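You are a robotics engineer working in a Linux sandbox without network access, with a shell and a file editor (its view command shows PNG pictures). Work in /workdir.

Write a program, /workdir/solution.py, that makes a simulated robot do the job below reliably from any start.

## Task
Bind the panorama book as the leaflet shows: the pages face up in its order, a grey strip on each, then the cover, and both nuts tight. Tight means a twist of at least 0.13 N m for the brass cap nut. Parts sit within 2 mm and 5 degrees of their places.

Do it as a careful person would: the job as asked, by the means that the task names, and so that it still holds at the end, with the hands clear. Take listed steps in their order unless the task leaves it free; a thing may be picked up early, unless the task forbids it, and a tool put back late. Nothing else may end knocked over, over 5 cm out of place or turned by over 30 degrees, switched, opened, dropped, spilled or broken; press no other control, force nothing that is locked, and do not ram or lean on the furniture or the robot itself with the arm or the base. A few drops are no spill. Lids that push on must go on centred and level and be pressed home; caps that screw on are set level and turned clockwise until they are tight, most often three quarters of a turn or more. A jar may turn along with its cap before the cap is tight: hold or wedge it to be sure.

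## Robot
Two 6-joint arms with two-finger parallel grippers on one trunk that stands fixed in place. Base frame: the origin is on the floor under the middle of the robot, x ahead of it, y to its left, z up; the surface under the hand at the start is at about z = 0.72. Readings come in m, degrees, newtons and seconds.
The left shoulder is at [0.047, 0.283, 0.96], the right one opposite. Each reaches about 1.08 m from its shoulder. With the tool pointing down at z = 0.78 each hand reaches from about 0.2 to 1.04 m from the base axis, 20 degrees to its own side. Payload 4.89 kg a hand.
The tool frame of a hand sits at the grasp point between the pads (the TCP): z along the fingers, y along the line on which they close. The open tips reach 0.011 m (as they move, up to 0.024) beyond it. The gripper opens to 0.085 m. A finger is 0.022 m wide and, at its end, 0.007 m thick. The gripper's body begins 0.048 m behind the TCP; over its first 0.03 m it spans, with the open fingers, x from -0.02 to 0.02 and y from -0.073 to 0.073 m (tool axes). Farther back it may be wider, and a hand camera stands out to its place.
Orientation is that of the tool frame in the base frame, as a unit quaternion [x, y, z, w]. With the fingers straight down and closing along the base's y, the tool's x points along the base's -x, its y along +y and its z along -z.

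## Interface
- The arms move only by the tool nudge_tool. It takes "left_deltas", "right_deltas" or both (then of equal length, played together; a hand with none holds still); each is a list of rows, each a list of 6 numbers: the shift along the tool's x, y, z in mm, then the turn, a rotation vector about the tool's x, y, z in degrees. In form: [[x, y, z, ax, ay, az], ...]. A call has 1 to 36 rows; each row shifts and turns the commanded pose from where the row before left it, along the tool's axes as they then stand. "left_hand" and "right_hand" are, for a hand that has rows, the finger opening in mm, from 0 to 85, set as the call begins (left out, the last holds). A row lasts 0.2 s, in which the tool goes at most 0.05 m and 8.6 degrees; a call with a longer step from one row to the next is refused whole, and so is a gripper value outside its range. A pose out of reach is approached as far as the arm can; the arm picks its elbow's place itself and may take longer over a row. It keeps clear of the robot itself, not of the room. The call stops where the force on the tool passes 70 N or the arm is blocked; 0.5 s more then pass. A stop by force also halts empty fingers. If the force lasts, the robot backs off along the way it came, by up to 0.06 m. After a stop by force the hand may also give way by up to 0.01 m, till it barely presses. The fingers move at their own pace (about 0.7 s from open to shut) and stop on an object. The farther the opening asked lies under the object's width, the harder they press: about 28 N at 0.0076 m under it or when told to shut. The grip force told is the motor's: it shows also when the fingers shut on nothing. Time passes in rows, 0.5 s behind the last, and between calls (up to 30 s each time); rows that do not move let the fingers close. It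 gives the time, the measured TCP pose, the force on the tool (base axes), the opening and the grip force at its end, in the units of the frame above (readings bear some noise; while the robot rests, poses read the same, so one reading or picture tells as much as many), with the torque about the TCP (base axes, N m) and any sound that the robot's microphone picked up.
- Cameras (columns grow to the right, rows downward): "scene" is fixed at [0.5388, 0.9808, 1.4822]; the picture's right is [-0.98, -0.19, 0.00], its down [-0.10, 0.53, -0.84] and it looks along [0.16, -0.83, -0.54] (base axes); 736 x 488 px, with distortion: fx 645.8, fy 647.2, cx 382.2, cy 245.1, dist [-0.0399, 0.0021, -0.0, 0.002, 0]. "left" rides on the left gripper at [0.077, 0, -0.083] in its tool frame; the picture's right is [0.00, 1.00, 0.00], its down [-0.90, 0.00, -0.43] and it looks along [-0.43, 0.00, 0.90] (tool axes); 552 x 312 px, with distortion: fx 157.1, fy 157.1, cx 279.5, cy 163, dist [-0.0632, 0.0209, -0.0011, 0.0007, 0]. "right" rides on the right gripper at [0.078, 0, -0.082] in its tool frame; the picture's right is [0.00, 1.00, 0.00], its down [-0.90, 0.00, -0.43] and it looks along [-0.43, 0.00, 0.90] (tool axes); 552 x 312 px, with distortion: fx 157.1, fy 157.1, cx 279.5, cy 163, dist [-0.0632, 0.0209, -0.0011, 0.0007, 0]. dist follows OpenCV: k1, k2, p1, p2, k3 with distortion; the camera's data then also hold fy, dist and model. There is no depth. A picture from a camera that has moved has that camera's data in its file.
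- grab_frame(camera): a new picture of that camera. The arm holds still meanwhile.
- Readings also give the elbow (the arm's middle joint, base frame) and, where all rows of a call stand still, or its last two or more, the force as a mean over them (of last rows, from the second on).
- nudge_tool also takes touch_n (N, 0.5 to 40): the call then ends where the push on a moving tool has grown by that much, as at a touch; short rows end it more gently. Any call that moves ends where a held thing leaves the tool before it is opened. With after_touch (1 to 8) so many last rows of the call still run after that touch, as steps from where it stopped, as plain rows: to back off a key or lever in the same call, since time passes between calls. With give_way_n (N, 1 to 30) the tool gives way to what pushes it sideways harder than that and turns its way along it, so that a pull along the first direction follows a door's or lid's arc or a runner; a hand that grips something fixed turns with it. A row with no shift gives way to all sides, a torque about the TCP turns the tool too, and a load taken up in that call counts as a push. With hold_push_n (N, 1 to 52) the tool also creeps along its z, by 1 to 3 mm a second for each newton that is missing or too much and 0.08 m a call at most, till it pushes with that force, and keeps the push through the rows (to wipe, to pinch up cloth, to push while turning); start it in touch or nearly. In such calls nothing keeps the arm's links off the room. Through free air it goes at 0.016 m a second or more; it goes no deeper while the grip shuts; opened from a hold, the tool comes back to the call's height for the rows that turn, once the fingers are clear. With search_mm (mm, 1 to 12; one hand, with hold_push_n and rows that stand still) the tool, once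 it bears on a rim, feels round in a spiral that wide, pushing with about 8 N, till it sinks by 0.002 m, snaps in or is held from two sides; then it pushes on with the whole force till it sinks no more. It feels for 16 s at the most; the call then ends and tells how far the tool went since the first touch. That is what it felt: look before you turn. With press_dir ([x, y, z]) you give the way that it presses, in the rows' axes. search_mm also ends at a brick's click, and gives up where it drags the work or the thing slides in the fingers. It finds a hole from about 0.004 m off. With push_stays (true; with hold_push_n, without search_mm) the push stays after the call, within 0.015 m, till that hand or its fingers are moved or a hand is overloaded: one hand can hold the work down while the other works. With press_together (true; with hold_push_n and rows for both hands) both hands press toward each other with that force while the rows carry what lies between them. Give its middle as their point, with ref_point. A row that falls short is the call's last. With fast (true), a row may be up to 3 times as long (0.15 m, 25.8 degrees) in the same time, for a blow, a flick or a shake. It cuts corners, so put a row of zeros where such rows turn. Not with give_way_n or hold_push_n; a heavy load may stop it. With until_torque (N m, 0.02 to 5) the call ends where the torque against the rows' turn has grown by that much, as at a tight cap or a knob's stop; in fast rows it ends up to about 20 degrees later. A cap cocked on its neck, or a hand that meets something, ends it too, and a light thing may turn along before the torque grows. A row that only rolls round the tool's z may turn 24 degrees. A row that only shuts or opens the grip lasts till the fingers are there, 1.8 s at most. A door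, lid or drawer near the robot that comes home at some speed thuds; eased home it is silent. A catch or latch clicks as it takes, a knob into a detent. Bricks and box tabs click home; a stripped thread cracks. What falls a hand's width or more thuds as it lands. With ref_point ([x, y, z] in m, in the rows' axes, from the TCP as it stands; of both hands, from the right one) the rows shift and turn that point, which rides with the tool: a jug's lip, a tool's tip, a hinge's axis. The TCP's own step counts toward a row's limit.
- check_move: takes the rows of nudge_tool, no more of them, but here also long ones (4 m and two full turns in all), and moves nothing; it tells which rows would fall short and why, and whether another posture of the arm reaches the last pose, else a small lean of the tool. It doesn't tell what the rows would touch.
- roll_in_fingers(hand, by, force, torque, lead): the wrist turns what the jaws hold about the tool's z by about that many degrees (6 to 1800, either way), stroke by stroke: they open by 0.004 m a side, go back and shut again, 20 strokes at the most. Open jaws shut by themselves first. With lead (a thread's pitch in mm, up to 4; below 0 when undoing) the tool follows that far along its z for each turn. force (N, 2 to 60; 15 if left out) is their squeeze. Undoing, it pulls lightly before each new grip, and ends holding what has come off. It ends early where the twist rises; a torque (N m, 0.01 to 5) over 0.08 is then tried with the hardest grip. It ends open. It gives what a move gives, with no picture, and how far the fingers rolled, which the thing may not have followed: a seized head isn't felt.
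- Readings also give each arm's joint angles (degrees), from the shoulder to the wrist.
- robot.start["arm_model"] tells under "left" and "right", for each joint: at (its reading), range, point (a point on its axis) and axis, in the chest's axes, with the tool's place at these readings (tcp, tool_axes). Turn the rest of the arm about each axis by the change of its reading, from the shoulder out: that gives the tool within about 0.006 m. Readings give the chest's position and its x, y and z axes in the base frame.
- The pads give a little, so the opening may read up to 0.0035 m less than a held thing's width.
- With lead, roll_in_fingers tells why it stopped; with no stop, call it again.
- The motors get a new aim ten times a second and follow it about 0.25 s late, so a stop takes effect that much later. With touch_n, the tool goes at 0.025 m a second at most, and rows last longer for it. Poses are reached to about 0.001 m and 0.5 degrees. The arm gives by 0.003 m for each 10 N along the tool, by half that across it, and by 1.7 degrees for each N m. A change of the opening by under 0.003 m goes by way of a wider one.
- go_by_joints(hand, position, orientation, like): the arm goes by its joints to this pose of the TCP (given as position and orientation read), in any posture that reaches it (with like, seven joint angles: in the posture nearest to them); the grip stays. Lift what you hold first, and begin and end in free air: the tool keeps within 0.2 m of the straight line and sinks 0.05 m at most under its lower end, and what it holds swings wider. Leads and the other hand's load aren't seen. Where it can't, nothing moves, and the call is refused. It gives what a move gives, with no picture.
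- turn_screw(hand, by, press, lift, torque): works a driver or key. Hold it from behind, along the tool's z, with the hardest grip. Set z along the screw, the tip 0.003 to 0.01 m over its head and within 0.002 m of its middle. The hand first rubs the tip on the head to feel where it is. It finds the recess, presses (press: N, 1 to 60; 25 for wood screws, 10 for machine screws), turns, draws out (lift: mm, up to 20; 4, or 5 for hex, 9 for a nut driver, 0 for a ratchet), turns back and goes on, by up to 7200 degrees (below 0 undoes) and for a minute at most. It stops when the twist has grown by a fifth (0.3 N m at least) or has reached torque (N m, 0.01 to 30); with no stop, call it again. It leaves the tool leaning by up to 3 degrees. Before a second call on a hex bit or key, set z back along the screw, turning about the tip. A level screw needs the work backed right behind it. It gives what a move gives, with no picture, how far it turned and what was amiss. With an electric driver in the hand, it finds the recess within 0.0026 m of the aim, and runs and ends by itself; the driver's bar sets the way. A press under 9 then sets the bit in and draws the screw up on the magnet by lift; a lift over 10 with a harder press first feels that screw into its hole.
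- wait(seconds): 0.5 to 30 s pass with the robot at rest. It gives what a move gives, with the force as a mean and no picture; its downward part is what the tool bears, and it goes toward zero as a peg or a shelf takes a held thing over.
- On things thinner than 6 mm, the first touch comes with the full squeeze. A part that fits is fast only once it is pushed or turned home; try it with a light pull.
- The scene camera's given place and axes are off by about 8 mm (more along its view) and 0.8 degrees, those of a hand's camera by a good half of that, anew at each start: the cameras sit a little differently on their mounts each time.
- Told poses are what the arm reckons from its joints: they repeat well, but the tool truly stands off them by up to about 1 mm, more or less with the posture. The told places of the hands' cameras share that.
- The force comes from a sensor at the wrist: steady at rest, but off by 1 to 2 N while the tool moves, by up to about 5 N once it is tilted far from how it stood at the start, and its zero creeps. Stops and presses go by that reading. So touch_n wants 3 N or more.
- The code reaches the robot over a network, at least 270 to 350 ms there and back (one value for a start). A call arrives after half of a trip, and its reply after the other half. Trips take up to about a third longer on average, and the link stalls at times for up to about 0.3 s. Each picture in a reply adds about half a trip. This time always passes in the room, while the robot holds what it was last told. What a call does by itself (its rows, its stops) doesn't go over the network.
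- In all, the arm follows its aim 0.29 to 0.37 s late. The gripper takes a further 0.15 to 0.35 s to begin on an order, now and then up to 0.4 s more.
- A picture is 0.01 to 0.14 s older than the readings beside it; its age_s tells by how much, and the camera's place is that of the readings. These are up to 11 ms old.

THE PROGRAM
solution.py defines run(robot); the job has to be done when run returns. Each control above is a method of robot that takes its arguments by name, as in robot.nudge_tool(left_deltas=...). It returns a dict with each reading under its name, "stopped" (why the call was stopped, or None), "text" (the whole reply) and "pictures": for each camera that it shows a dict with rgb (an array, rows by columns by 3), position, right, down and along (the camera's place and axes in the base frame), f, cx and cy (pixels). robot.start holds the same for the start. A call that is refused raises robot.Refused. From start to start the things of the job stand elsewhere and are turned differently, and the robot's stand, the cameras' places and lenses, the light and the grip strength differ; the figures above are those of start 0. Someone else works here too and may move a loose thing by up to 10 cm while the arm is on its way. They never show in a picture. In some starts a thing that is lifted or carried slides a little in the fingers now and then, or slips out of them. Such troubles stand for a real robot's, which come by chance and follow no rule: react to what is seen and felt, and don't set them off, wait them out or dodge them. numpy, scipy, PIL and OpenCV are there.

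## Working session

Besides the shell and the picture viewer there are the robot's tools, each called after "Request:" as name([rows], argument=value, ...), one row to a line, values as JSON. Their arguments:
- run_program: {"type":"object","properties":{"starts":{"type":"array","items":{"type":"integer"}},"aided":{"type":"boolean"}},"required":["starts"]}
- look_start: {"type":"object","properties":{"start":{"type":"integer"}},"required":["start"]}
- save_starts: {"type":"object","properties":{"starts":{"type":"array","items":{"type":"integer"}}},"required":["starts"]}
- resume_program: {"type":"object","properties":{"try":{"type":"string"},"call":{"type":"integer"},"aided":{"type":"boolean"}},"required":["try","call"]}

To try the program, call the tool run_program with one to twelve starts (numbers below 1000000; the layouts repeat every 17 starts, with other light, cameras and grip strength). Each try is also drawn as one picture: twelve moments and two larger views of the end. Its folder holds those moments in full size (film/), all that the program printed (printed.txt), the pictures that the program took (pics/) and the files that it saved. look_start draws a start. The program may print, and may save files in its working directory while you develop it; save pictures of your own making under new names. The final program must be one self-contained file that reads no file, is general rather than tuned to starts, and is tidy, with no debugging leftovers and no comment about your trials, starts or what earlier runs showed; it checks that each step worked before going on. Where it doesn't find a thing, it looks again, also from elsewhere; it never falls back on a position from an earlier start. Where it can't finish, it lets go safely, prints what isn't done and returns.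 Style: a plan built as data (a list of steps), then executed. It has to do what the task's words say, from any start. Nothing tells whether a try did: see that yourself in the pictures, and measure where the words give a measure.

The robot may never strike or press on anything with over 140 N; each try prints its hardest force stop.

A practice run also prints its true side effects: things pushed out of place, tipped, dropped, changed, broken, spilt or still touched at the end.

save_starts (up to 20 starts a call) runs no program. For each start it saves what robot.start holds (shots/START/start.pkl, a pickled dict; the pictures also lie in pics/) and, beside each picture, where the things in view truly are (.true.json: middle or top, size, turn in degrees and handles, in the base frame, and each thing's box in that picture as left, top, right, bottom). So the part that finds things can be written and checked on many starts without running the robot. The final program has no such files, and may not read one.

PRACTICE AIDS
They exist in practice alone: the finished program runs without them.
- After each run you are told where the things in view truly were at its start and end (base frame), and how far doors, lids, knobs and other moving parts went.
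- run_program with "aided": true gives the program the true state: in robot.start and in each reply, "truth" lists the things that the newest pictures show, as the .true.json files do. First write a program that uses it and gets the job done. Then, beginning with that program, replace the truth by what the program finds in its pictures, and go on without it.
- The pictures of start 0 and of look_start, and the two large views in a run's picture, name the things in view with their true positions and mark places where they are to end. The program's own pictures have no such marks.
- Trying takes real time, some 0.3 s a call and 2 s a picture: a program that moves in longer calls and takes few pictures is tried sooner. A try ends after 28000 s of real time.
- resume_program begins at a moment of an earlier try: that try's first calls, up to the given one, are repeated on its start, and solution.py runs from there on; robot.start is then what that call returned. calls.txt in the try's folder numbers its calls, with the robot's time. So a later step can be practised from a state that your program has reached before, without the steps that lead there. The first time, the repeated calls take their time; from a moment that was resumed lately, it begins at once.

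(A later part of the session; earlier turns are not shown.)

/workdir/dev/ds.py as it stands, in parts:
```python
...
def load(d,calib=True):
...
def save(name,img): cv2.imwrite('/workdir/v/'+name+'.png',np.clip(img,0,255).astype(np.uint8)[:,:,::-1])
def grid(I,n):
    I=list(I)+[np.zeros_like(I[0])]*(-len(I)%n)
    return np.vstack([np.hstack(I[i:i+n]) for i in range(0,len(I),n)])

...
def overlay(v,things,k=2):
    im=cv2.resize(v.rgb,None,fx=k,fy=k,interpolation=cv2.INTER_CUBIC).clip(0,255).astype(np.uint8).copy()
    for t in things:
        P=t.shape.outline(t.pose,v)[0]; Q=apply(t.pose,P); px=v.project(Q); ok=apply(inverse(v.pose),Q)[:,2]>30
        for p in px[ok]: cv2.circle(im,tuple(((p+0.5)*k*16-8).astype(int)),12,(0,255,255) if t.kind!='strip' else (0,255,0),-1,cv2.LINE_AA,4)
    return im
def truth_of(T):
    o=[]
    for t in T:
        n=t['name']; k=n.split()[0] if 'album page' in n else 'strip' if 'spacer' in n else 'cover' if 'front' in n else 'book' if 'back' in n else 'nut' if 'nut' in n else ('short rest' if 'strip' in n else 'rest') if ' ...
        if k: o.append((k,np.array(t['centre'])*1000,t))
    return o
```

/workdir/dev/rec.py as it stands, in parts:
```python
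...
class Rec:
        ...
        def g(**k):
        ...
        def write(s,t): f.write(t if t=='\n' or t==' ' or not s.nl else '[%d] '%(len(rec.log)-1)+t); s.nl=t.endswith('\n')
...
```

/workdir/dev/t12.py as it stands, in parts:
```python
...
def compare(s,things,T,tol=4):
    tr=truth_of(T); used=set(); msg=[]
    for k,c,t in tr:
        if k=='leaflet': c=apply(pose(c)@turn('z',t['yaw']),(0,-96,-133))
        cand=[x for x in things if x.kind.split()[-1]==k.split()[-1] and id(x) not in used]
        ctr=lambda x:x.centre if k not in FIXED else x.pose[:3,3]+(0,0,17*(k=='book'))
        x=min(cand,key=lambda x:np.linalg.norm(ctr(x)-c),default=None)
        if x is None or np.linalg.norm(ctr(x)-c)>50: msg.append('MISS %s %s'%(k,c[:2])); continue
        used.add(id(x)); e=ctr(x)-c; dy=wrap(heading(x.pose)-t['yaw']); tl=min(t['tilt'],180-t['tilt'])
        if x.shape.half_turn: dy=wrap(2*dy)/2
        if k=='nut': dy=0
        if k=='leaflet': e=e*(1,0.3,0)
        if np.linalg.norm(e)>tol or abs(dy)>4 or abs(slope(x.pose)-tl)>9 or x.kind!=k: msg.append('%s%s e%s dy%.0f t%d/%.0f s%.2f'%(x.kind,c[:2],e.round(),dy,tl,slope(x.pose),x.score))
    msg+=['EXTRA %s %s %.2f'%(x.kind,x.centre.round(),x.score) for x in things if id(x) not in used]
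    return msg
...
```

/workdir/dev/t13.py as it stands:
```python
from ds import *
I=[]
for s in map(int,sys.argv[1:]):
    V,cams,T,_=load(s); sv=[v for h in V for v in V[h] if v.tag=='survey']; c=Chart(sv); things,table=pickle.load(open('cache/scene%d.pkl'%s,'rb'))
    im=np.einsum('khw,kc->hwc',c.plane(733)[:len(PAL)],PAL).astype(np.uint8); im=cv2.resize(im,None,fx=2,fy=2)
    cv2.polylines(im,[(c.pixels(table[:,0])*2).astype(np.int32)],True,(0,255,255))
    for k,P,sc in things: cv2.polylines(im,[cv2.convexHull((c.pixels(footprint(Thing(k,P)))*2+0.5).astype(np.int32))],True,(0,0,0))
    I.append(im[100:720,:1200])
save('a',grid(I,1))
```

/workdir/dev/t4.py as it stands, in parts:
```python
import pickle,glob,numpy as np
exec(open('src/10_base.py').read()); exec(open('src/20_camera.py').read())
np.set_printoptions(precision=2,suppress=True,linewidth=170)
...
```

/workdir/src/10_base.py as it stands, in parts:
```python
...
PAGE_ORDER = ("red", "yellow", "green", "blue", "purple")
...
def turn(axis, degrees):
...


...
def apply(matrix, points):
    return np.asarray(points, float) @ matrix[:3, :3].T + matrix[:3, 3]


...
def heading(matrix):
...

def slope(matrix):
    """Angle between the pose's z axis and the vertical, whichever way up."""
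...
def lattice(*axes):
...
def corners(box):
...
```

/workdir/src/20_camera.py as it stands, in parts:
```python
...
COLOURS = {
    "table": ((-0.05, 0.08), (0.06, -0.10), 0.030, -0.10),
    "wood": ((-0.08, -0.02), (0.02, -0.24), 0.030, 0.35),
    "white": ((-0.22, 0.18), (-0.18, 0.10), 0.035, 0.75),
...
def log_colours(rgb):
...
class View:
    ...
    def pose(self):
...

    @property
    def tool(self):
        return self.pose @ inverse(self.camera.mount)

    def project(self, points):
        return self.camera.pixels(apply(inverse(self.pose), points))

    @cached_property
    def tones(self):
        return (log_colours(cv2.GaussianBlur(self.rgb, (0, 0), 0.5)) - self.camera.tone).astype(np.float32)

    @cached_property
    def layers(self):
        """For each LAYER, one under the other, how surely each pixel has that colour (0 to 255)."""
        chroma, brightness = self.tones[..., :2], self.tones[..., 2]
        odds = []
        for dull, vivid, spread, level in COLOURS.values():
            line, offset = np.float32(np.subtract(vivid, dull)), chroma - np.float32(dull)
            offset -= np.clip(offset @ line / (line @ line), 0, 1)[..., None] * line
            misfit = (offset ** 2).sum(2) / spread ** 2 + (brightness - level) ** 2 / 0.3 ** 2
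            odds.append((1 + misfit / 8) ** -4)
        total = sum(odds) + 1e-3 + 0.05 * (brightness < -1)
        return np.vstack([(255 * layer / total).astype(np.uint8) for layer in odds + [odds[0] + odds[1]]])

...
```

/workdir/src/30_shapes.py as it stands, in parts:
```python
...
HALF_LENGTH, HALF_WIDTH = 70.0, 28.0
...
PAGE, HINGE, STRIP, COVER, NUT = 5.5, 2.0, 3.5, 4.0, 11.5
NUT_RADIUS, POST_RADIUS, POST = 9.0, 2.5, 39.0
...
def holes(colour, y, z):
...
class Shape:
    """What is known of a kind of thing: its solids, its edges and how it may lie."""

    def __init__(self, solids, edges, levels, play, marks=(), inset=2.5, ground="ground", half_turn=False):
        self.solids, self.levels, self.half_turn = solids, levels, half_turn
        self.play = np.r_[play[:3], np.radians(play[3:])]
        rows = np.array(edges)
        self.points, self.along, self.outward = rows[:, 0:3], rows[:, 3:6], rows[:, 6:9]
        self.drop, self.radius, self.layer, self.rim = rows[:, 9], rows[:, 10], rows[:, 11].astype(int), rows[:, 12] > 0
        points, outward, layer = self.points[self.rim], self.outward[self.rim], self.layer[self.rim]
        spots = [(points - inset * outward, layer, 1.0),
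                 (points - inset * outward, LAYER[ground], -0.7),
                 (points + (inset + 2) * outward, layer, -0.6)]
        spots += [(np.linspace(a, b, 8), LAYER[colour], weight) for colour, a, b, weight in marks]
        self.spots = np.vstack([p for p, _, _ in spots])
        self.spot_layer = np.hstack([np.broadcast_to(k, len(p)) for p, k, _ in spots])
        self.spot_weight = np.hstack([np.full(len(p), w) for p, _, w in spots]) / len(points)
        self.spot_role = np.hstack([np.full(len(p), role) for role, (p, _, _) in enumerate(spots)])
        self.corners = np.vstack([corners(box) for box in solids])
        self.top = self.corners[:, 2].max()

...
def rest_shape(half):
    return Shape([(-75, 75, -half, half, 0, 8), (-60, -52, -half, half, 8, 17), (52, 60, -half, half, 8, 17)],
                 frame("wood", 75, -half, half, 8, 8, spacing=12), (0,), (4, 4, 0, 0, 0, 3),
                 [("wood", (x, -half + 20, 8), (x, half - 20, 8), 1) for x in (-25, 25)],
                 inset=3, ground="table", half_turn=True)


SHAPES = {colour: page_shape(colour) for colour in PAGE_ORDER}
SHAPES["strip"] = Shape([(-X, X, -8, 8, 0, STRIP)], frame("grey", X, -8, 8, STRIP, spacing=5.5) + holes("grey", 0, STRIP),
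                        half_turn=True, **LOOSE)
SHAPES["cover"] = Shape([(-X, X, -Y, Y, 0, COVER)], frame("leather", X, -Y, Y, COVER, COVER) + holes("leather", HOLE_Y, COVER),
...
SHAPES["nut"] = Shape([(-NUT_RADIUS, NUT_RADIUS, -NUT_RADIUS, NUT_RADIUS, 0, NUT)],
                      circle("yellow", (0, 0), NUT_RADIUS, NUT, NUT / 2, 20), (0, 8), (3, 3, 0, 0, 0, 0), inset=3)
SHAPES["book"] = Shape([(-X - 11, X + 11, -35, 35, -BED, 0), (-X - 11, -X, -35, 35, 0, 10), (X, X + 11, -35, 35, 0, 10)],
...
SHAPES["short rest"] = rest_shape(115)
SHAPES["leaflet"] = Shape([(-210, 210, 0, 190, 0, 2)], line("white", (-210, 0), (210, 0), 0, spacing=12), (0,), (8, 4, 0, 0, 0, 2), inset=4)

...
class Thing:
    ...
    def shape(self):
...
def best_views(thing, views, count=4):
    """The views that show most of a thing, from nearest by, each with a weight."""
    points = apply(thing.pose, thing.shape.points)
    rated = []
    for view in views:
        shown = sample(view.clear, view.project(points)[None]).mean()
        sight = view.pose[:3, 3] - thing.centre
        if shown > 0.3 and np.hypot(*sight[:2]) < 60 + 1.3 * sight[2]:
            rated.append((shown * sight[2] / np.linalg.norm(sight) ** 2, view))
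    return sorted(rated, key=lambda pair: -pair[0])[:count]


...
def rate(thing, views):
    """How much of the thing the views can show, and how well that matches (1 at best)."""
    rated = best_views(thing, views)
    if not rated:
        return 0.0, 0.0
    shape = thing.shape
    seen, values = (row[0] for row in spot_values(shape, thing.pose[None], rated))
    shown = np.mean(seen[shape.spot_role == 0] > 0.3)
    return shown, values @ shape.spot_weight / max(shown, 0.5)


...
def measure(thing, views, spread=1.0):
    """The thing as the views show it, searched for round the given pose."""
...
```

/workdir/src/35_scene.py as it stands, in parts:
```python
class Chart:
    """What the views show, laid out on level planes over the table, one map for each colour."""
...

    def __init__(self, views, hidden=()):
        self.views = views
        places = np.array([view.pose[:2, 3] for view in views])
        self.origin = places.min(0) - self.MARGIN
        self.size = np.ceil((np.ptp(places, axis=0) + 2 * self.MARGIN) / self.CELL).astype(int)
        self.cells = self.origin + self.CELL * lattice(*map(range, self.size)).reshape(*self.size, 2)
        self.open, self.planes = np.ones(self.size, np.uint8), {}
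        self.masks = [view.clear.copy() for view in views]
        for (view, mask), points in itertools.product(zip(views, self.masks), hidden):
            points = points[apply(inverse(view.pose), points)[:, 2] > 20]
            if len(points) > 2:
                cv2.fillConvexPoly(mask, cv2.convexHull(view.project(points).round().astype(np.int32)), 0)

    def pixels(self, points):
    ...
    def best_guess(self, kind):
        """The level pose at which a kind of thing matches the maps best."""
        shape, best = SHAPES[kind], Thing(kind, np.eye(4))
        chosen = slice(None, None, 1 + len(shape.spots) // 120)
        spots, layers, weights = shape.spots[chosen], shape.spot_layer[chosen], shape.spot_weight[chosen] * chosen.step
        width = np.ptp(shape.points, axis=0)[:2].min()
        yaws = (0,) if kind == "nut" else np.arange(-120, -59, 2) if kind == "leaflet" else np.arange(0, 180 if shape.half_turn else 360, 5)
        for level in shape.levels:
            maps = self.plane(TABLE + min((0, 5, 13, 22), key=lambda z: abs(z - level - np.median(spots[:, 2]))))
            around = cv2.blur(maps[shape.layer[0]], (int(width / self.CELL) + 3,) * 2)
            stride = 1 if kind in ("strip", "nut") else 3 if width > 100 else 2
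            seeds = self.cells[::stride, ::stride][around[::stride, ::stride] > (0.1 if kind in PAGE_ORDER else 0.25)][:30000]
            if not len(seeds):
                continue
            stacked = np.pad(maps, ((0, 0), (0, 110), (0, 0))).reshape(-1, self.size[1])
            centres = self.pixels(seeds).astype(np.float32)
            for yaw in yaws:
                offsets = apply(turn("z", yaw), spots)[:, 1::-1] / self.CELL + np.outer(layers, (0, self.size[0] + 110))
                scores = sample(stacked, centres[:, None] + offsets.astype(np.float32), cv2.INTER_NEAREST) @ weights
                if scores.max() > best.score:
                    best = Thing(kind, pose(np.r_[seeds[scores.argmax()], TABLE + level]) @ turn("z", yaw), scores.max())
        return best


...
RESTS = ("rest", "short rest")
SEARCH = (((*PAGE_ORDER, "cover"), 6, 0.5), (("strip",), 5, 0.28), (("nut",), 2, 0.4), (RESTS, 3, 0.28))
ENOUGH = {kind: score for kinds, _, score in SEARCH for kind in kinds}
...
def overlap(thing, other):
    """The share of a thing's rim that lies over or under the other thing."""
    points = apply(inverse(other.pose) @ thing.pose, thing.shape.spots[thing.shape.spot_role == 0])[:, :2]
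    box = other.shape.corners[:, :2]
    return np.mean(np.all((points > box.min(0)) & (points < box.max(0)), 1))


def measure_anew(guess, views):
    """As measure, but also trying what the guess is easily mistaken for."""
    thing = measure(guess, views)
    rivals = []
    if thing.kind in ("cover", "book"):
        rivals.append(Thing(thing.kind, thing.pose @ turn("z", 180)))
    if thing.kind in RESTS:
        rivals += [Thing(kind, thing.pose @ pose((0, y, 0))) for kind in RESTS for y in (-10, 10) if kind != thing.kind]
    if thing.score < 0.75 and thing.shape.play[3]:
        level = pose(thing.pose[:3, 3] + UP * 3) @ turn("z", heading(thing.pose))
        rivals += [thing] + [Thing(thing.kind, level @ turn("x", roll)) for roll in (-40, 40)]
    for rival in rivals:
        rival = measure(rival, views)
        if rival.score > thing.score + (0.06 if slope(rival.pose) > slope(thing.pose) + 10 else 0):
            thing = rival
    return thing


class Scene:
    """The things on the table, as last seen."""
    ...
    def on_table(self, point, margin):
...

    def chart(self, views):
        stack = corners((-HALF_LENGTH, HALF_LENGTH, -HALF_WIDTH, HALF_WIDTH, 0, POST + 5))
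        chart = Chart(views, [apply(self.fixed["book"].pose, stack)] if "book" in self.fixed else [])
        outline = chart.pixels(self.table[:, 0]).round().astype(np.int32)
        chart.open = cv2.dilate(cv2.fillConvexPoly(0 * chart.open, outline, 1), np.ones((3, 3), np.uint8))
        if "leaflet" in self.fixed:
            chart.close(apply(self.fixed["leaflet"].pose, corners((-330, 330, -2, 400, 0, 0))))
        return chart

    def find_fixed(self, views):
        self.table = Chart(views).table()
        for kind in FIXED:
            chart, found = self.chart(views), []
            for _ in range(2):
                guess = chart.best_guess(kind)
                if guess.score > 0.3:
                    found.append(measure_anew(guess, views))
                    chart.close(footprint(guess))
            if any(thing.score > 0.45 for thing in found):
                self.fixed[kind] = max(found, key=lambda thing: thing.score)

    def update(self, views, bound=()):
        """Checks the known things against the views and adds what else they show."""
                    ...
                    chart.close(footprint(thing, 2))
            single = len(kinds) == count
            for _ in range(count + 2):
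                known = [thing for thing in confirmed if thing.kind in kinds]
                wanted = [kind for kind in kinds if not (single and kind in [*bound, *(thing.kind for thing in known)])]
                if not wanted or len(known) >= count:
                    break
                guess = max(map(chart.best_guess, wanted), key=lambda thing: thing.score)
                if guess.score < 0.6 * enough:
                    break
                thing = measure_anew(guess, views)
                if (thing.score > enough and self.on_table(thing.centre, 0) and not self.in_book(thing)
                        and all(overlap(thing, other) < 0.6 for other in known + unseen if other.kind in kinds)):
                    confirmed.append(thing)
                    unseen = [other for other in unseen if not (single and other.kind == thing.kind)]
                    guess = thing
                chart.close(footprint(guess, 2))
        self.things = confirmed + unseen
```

View /workdir/v/a.png

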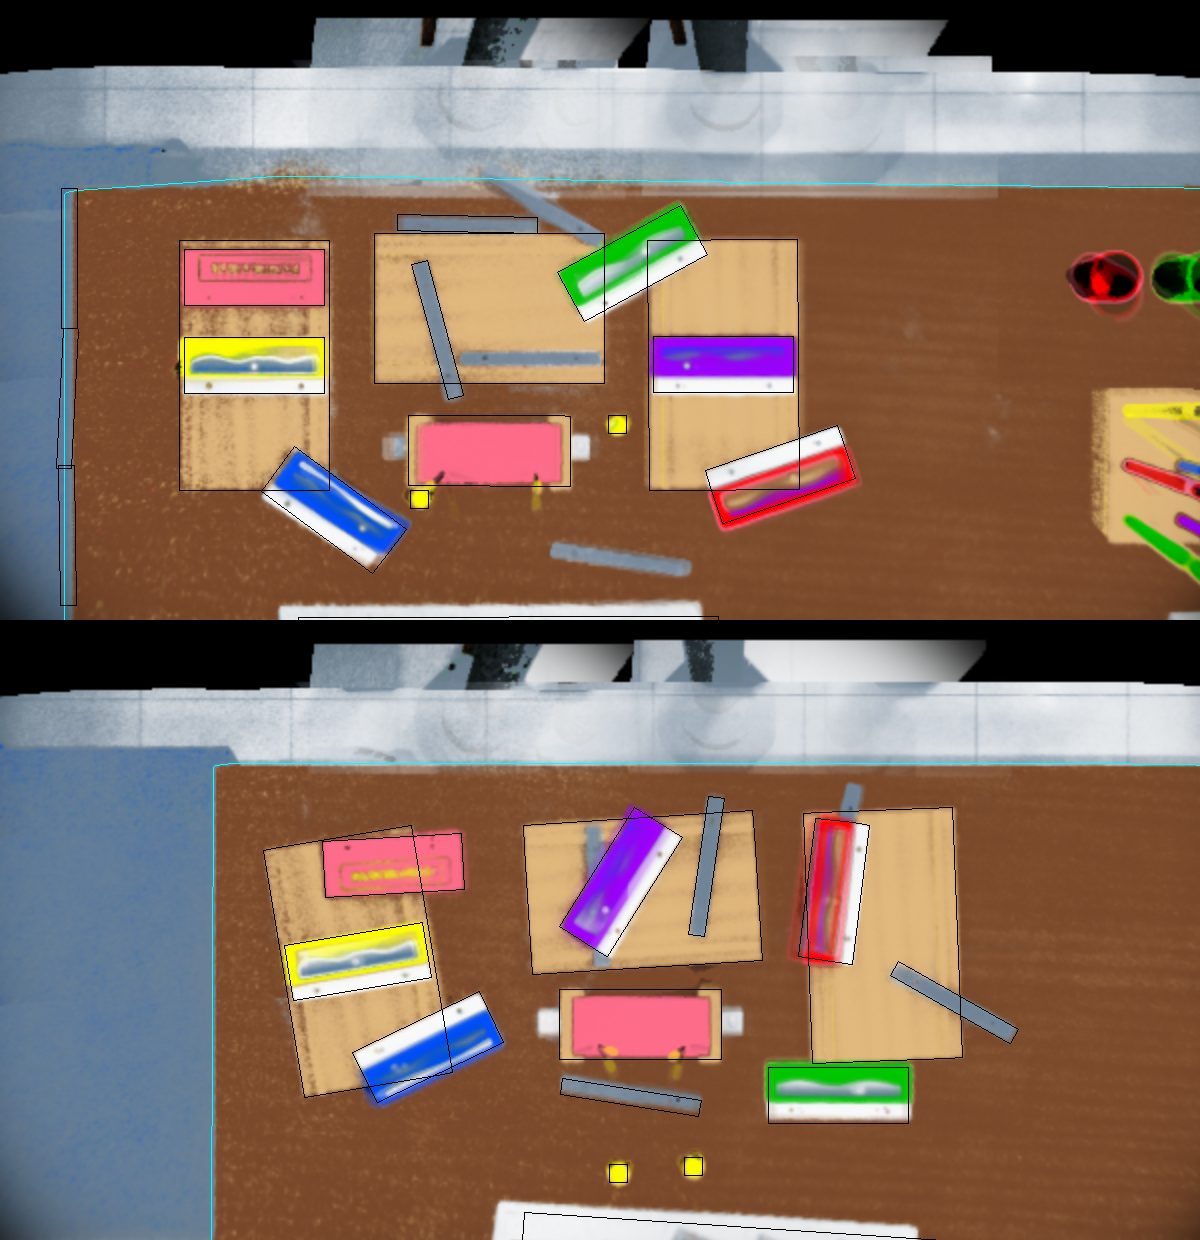

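```bash
cd /workdir/dev; sed -i 's/im\[100:720,:1200\]/im[150:720,150:1200]/; s/grid(I,1)/grid(I,2)/' t13.py; python3 t13.py 2 6 4 13
```

```text
(no output)
```

View /workdir/v/a.png

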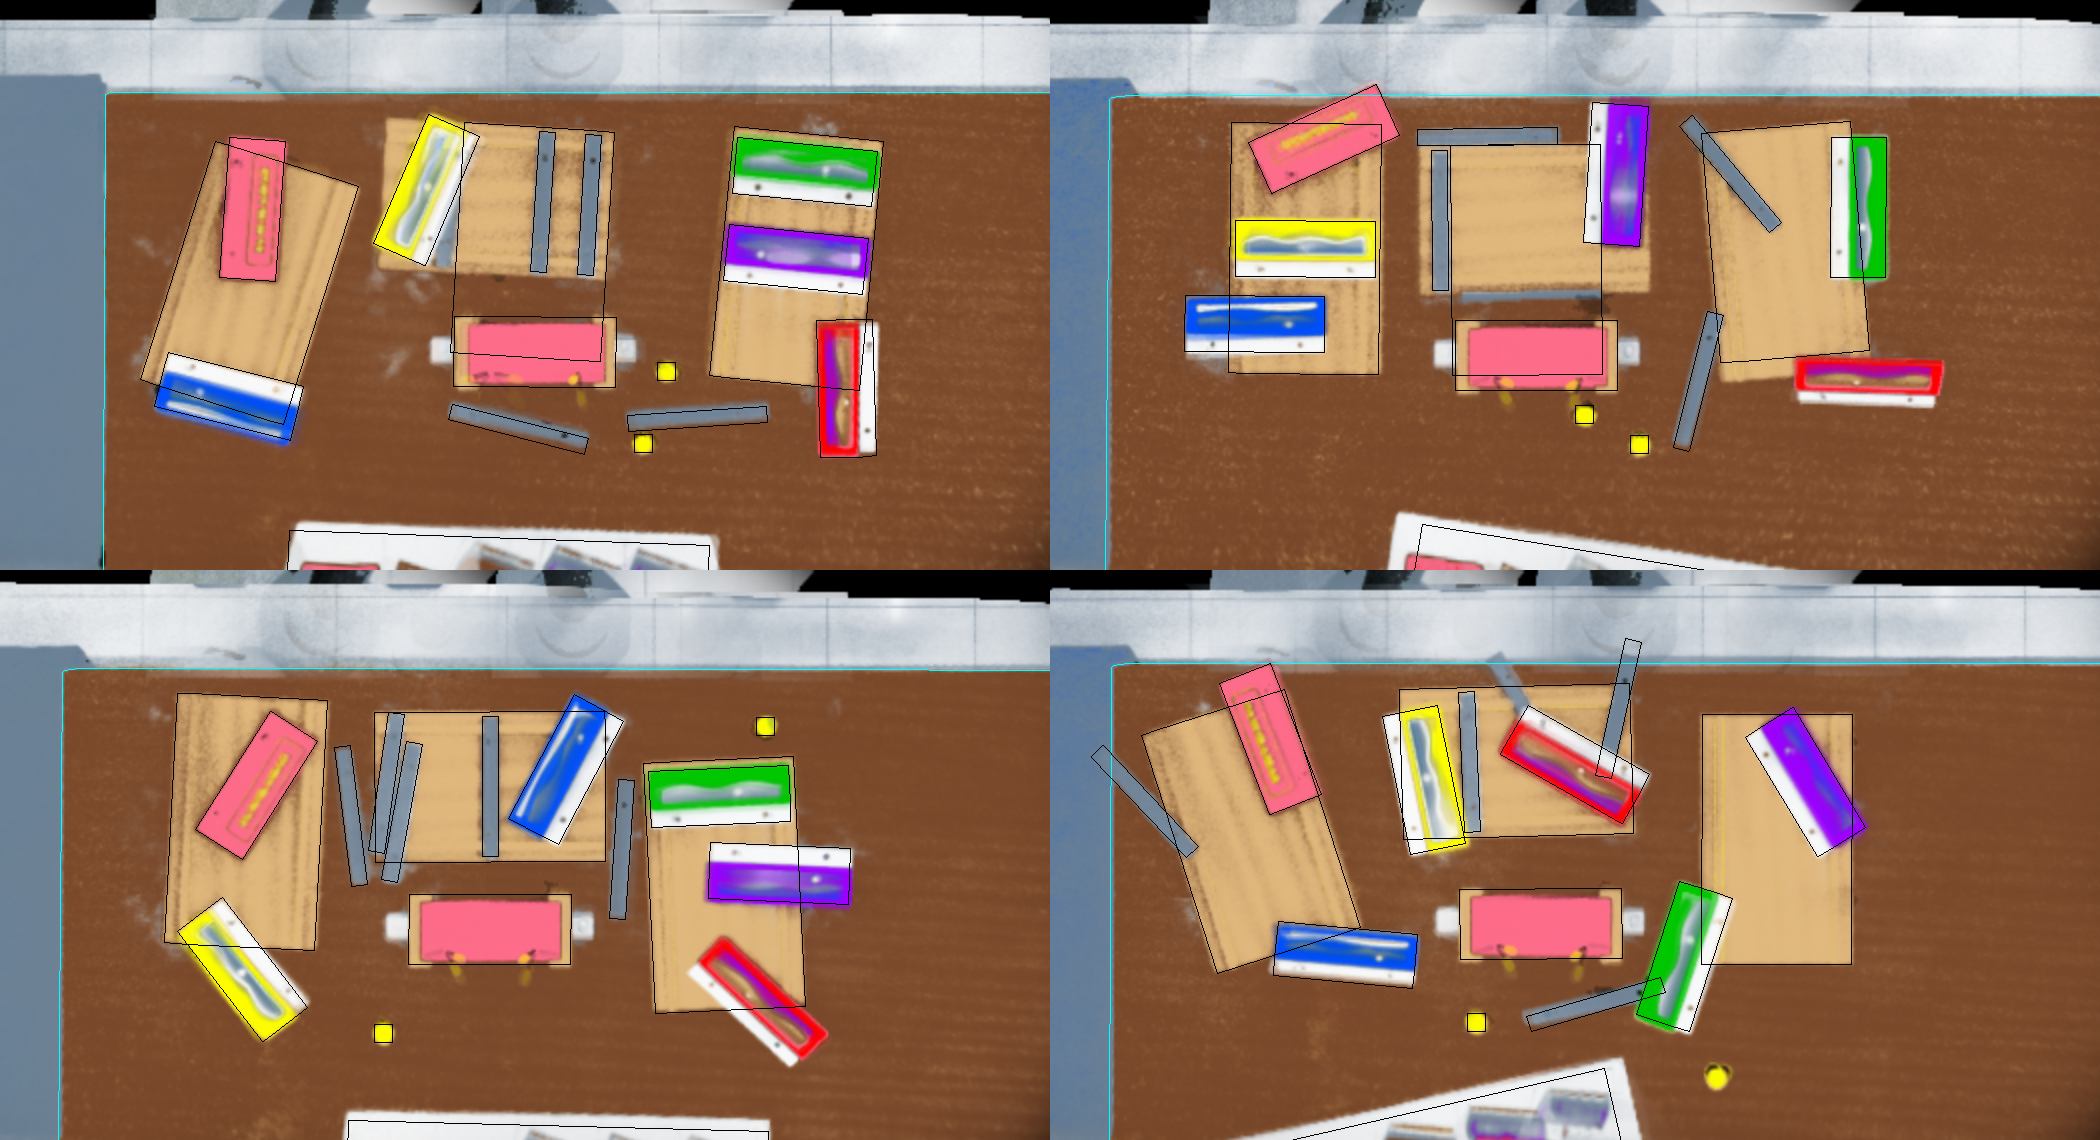

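```bash
cd /workdir; python3 - <<'E'
s=open('src/30_shapes.py').read()
a=s.index('        spots = [(points - inset'); b=s.index('        self.corners =')
s=s[:a]+'''        inside = np.vstack([points - inset * outward for inset in insets])
        outside = np.vstack([points + (inset + 2) * outward for inset in insets])
        layer = np.tile(layer, len(insets))
        spots = [(inside, layer, 1.0), (inside, LAYER[ground], -0.7), (outside, layer, -0.6)]
        spots += [(np.linspace(a, b, 8), LAYER[colour], weight) for colour, a, b, weight in marks]
        self.spots = np.vstack([p for p, _, _ in spots])
        self.spot_layer = np.hstack([np.broadcast_to(k, len(p)) for p, k, _ in spots])
        self.spot_weight = np.hstack([np.full(len(p), w) for p, _, w in spots]) / len(inside)
        self.inside = slice(len(inside))
'''+s[b:]
s=s.replace("inset=2.5, ground","insets=(2.5,), ground").replace("inset=3, ground","insets=(3, 10), ground").replace("inset=3)","insets=(3,))").replace("inset=4)","insets=(4,))")
s=s.replace("seen[shape.spot_role == 0]","seen[shape.inside]")
s=s.replace('''holes("grey", 0, STRIP),
                        half_turn''','''holes("grey", 0, STRIP),
                        marks=[("grey", (-X, y, 0), (X, y, 0), -1.5) for y in (-36, 36)], half_turn''')
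s=s.replace("Shape([(-210, 210, 0, 190, 0, 2)]","Shape([(-215, 215, z * 0.47 - 4, 190, 0, z + 15) for z in range(0, 260, 15)]")
open('src/30_shapes.py','w').write(s)
s=open('src/35_scene.py').read()
s=s.replace("thing.shape.spots[thing.shape.spot_role == 0]","thing.shape.spots[thing.shape.inside]")
a=s.index('    def chart(self'); b=s.index('    def find_fixed')
s=s[:a]+'''    def chart(self, views):
        volumes = {"book": corners((-HALF_LENGTH, HALF_LENGTH, -HALF_WIDTH, HALF_WIDTH, 0, POST + 5)),
                   "leaflet": lattice(np.linspace(-220, 220, 9), np.linspace(-5, 265, 9)) @ [(1, 0, 0), (0, 0.47, 1)]}
        return Chart(views, [apply(thing.pose, volumes[kind]) for kind, thing in self.fixed.items()], self.table)

'''+s[b:]
s=s.replace("def __init__(self, views, hidden=()):","def __init__(self, views, hidden=(), table=None):")
s=s.replace('''        self.masks = [view''','''        self.within = self.open if table is None else cv2.fillConvexPoly(0 * self.open, self.pixels(table).round().astype(np.int32), 1)
        self.masks = [view''')
s=s.replace("(int(width / self.CELL) + 3,) * 2)","(int(width / self.CELL) + 3,) * 2) * self.within").replace("(0.1 if kind in PAGE_ORDER","(0.05 if kind in PAGE_ORDER")
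s=s.replace('''    if thing.kind in ("cover", "book"):
''','''    if thing.kind in ("cover", "book") or (thing.kind in PAGE_ORDER and thing.score < 0.6):
''').replace('''        rivals += [thing] + [Thing(thing.kind, level @ turn("x", roll)) for roll in (-40, 40)]
''','''        rivals += [thing] + [Thing(thing.kind, level @ turn("x", roll)) for roll in (-45, -22, 22, 45)]
''').replace('''        if rival.score > thing.score + (0.06 if slope(rival.pose) > slope(thing.pose) + 10 else 0):
''','''        if likelihood(rival) > likelihood(thing):
''').replace('''    thing = measure(guess, views)
    rivals = []
''','''    def likelihood(candidate):
        return candidate.score - 0.002 * slope(candidate.pose) + 0.07 * (candidate.kind == "rest")

    thing = measure(guess, views)
    rivals = []
''').replace("if guess.score < 0.6 * enough:","if guess.score < 0.17:").replace("self.on_table(thing.centre, 0)","self.on_table(thing.centre, 2)")
open('src/35_scene.py','w').write(s)
E
cd dev; sed -i "s/if k=='leaflet': e=e\*(1,0.3,0)/if k=='leaflet': e=e*(0.4,0.2,0)/" t12.py; python3 t12.py
```

```text
0 2.1 13.4 MISS strip [940. 146.]; MISS leaflet [1024.13  -45.98]; EXTRA strip [1057.   67.  741.] 0.41
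1 2.1 12.2 nut[ 909. -123.] e[-4. -2. -0.] dy0 t0/0 s0.73; short rest[ 755. -286.] e[-10.  -5.   0.] dy-0 t0/0 s0.58
2 2.2 12.7 MISS strip [685. -84.]; MISS leaflet [1024.06  -31.65]; EXTRA strip [1051.   84.  746.] 0.40
3 2.2 12.6 strip[ 628. -165.] e[ 0. -1. -1.] dy-0 t43/31 s0.76
4 2.2 15.1 MISS leaflet [1034.01   15.68]
5 2.2 19.4 strip[ 797. -159.] e[ 1.  0. -2.] dy-0 t44/34 s0.66; MISS leaflet [1053. -200.]
6 2.2 12.9 MISS red [867. 280.]; MISS strip [781. -56.]; MISS short rest [704. -53.]; MISS leaflet [1035.18   16.02]; EXTRA strip [1076.  138.  751.] 0.38; EXTRA rest [755. -61. 728.] 0.33
7 2.1 14.0 red[925. 170.] e[-1.  1.  5.] dy1 t0/1 s0.94; purple[810. 163.] e[-1.  0.  4.] dy1 t8/8 s0.94; short rest[ 761. -246.] e[10. -0.  0.] dy-0 t0/0 s0.57; MISS leaflet [1022.23  123.7 ]
8 2.1 15.4 MISS strip [667. 149.]; MISS strip [711. -96.]; MISS leaflet [1037.23   15.7 ]; EXTRA strip [1067.  128.  750.] 0.40
9 2.2 15.6 strip[862. 113.] e[-1. -6. -1.] dy-0 t10/11 s0.78; strip[ 853. -212.] e[21.  8. -4.] dy-0 t14/12 s0.57
10 2.2 15.9 MISS leaflet [1042.72  -46.7 ]
11 2.3 15.1 strip[962.  43.] e[ 3.  0. -4.] dy0 t0/0 s0.82; MISS strip [704. -81.]; MISS leaflet [1034.01  -33.32]; EXTRA strip [1055.   83.  753.] 0.39
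12 2.1 15.5 
13 2.4 15.1 strip[640.  24.] e[-35.   8.   2.] dy0 t6/6 s0.48; MISS strip [631. -62.]
14 2.3 12.6 
15 2.2 15.0 MISS rest [ 741. -294.]; MISS leaflet [1027.13  -59.02]
16 2.2 13.1 MISS strip [ 670. -167.]
```

```bash
cd /workdir; python3 - <<'E'
s=open('src/30_shapes.py').read()
s=s.replace('''[("wood", (x, -half + 20, 8), (x, half - 20, 8), 1) for x in (-25, 25)],''','''[(colour, (x, -half + 22, 8), (x, half - 22, 8), weight)
                  for x in (-45, -15, 15, 45) for colour, weight in (("wood", 1.5), ("table", -1.5))],''')
s=s.replace("sight = view.pose[:3, 3] - thing.centre","sight = view.pose[:3, 3] - points.mean(0)")
open('src/30_shapes.py','w').write(s)
E
cd dev; cat > t14.py <<'E'
from ds import *
for s,kinds in ((6,('red','short rest')),(15,('rest',)),(1,('rest',))):
    V,cams,T,_=load(s); sv=[v for h in V for v in V[h] if v.tag=='survey']; sc=Scene(); sc.find_fixed(sv); ch=sc.chart(sv)
    for k,c,t in truth_of(T):
        if k in kinds:
            P=pose(c-(0,0,t['size'][2]*500))@turn('z',t['yaw']); g=ch.best_guess(k); m=measure_anew(g,sv); r=measure_anew(Thing(k,P),sv)
            print(s,k,c,t['yaw'],'guess',g.centre,heading(g.pose),g.score,'->',m.centre,heading(m.pose),m.score,'ref',r.kind,r.centre,slope(r.pose),r.score,measure(Thing(k,P),sv).score)
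            if k=='red': save('a',grid([overlay(v,[r])[100:500,200:1104] for w,v in best_views(r,sv)],2))
E
python3 t14.py
```

```text
6 red [867. 280. 734.] -92.0 guess [871.61 281.38 740.75] -90.00000000000001 0.055947967485142164 -> [867.45 279.77 734.03] -91.92710223532724 0.6837592516867631 ref red [867.44 279.77 734.03] 25.255243058054248 0.6835290219985978 0.6835354875055668
6 short rest [704. -53. 728.] 1.0 guess [725.61 195.38 728.5 ] 95.0 0.7413104463528256 -> [736.77 199.29 728.5 ] 94.89329725623186 0.7369497893805889 ref short rest [704.6  -52.53 728.  ] 0.0 0.5852742334446429 0.5852742334446429
15 rest [ 741. -294.  728.] -93.0 guess [748.55 208.08 728.5 ] 89.99999999999999 0.7416022628538707 -> [747.87 209.83 728.5 ] 90.89424763384072 0.7580319295239896 ref rest [ 740.1  -294.02  728.  ] 8.537736462515939e-07 0.291230769995447 0.291230769995447
15 rest [750. 211. 728.] -89.0 guess [748.55 208.08 728.5 ] 89.99999999999999 0.7416022628538707 -> [747.87 209.83 728.5 ] 90.89424763384072 0.7580319295239896 ref rest [748.16 209.96 728.  ] 0.0 0.7597578564799939 0.7597578564799939
1 rest [ 755. -286.  728.] -71.0 guess [756.87 269.9  728.5 ] 85.0 0.7908370975574309 -> [756.28 269.03 728.5 ] 87.25084540800346 0.9109113636470895 ref short rest [ 744.59 -290.52  728.  ] 0.0 0.7293113404354509 0.6271935021515516
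1 rest [756. 269. 728.] -93.0 guess [756.87 269.9  728.5 ] 85.0 0.7908370975574309 -> [756.28 269.03 728.5 ] 87.25084540800346 0.9109113636470895 ref rest [755.92 268.96 728.  ] 0.0 0.9142553309134202 0.9142553309134202
```

View /workdir/v/a.png

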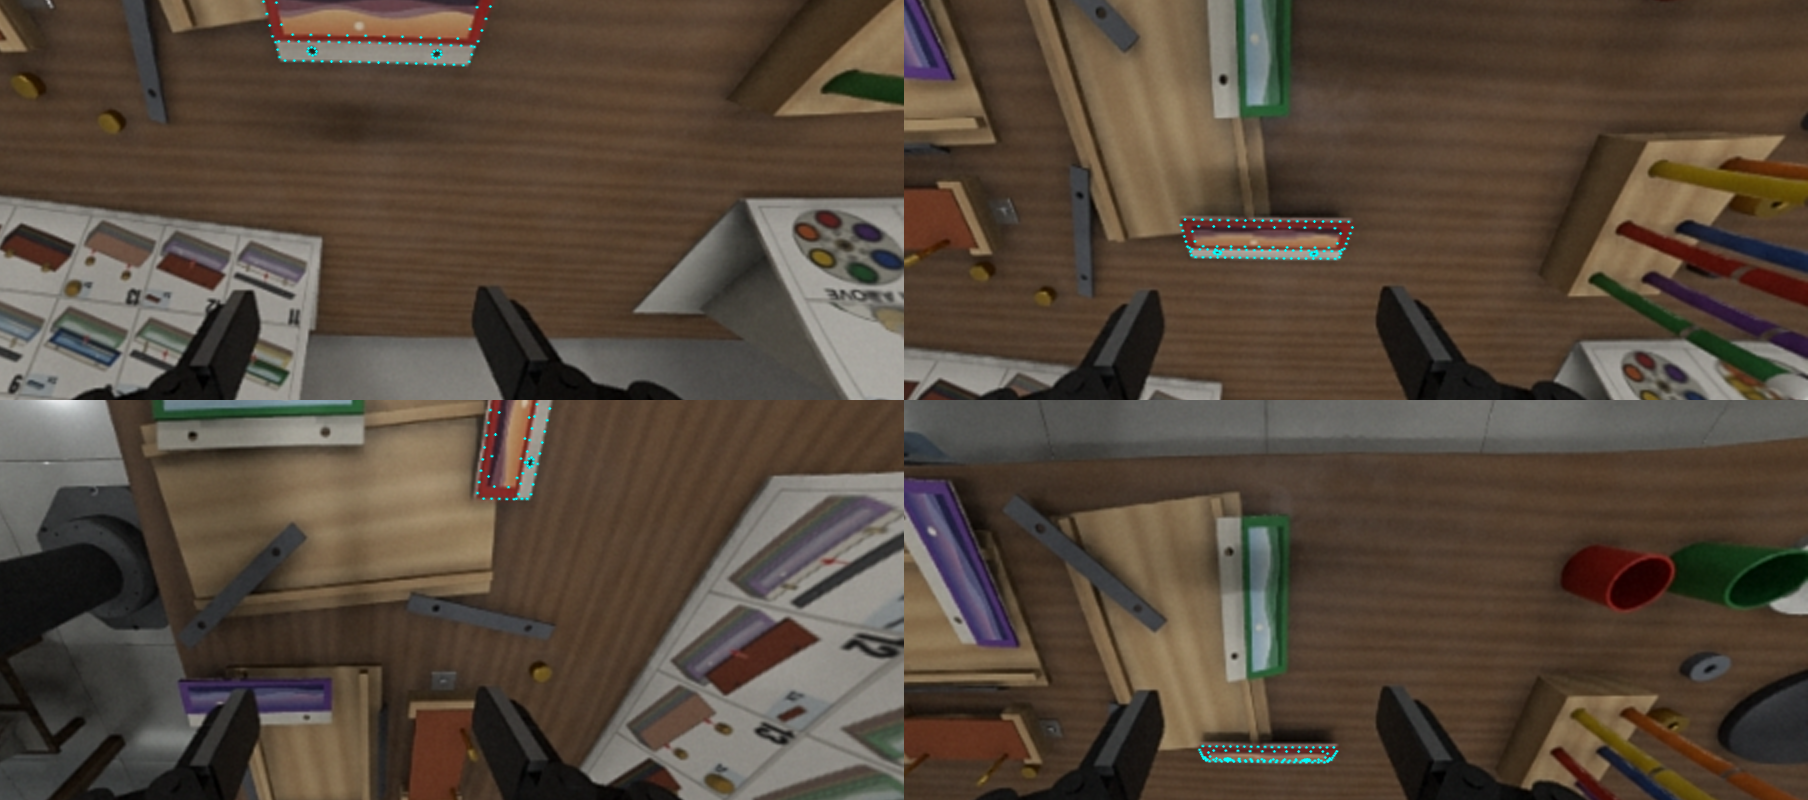

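```bash
cd /workdir; python3 - <<'E'
s=open('src/20_camera.py').read()
s=s.replace("(brightness - level) ** 2 / 0.3 ** 2","np.maximum((brightness - level) / 0.3, (level - brightness) / 0.55) ** 2")
s=s.replace("(0.06, -0.10), 0.030, -0.10)","(0.06, -0.10), 0.025, -0.05)").replace("(0.02, -0.24), 0.030, 0.35)","(0.02, -0.24), 0.025, 0.35)").replace("(0, 0), 0.5)) - self.camera.tone","(0, 0), 0.6)) - self.camera.tone")
s=s.replace('''    @cached_property
    def tones(self):
        return (log_colours(cv2.GaussianBlur(self.rgb, (0, 0), 0.6)) - self.camera.tone).astype(np.float32)

''','').replace('''        chroma, brightness = self.tones[..., :2], self.tones[..., 2]
''','''        tones = log_colours(cv2.GaussianBlur(self.rgb, (0, 0), 0.6)) - np.float32(self.camera.tone)
        chroma, brightness = tones[..., :2], tones[..., 2]
''')
open('src/20_camera.py','w').write(s)
s=open('src/35_scene.py').read()
s=s.replace('0.07 * (candidate.kind == "rest")','0.12 * (candidate.kind == "rest")').replace("(RESTS, 3, 0.28)","(RESTS, 4, 0.3)")
s=s.replace('''            for yaw in yaws:
                offsets = apply(turn("z", yaw), spots)''','''            for yaw, narrowing in itertools.product(yaws, (1, 0.75) if kind in PAGE_ORDER and level else (1,)):
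                offsets = apply(turn("z", yaw), spots * (1, narrowing, 1))''')
open('src/35_scene.py','w').write(s)
E
cd dev; python3 t12.py; python3 - <<'E'
from ds import *
import cProfile,pstats
V,cams,T,_=load(3); sv=[v for h in V for v in V[h] if v.tag=='survey']; sc=Scene(); sc.find_fixed(sv)
p=cProfile.Profile(); p.enable(); sc.update(sv); p.disable(); pstats.Stats(p).sort_stats('cumtime').print_stats(12)
E
```

```text
0 2.3 18.9 MISS strip [940. 146.]
1 2.3 19.2 nut[ 909. -123.] e[-4. -2. -0.] dy0 t0/0 s0.75
2 2.3 19.3 MISS strip [685. -84.]
3 2.2 20.1 strip[ 628. -165.] e[ 0. -1. -2.] dy-0 t43/30 s0.63
4 2.3 20.2 
5 2.2 27.1 MISS strip [1007.  -69.]; MISS strip [ 797. -159.]; leaflet[1053. -200.] e[1. 7. 0.] dy0 t0/0 s0.71; EXTRA strip [ 887. -615.  744.] 0.43; EXTRA strip [ 736. -614.  747.] 0.42
6 2.2 18.7 MISS strip [781. -56.]; MISS short rest [704. -53.]; EXTRA rest [652. -62. 728.] 0.44
7 2.1 18.6 red[925. 170.] e[-1.  1.  5.] dy1 t0/1 s0.94; purple[810. 163.] e[-1.  0.  4.] dy1 t8/8 s0.94; short rest[ 761. -246.] e[10. -0.  0.] dy-0 t0/0 s0.83; rest[689.  17.] e[ 1. -9.  0.] dy-0 t0/0 s0.66
8 2.3 18.6 MISS strip [667. 149.]; MISS strip [711. -96.]
9 2.4 25.8 strip[ 853. -212.] e[21.  8. -4.] dy-0 t14/11 s0.44
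10 2.5 24.7 
11 2.5 21.4 strip[962.  43.] e[ 2.  0. -4.] dy0 t0/0 s0.72
12 2.5 22.2 leaflet[992. -93.] e[ 1. -5.  0.] dy-0 t0/0 s0.85
13 2.1 18.0 strip[640.  24.] e[-34.   8.   2.] dy1 t6/5 s0.43; MISS strip [631. -62.]; MISS short rest [678. -73.]; EXTRA rest [628. -35. 728.] 0.31
14 2.2 17.5 leaflet[983.37  61.37] e[2. 4. 0.] dy-0 t0/0 s0.87
15 2.1 19.3 
16 2.1 18.3 MISS strip [ 670. -167.]; leaflet[1022.13 -113.02] e[1. 4. 0.] dy0 t0/0 s0.74
         2255248 function calls (2254188 primitive calls) in 19.202 seconds

   Ordered by: cumulative time
   List reduced from 326 to 12 due to restriction <12>

   ncalls  tottime  percall  cumtime  percall filename:lineno(function)
        1    0.000    0.000   19.202   19.202 /workdir/src/35_scene.py:147(update)
    31666    0.005    0.000   15.222    0.000 {built-in method builtins.max}
       36   12.460    0.346   15.218    0.423 /workdir/src/35_scene.py:52(best_guess)
       16    0.000    0.000    3.976    0.248 /workdir/src/35_scene.py:94(measure_anew)
       38    0.001    0.000    3.975    0.105 /workdir/src/30_shapes.py:226(measure)
    16728    0.033    0.000    2.269    0.000 /workdir/src/20_camera.py:9(sample)
       38    0.003    0.000    2.249    0.059 /workdir/src/30_shapes.py:209(fit_edges)
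    16728    2.202    0.000    2.202    0.000 {remap}
    34624    0.045    0.000    1.853    0.000 /workdir/src/20_camera.py:208(project)
```

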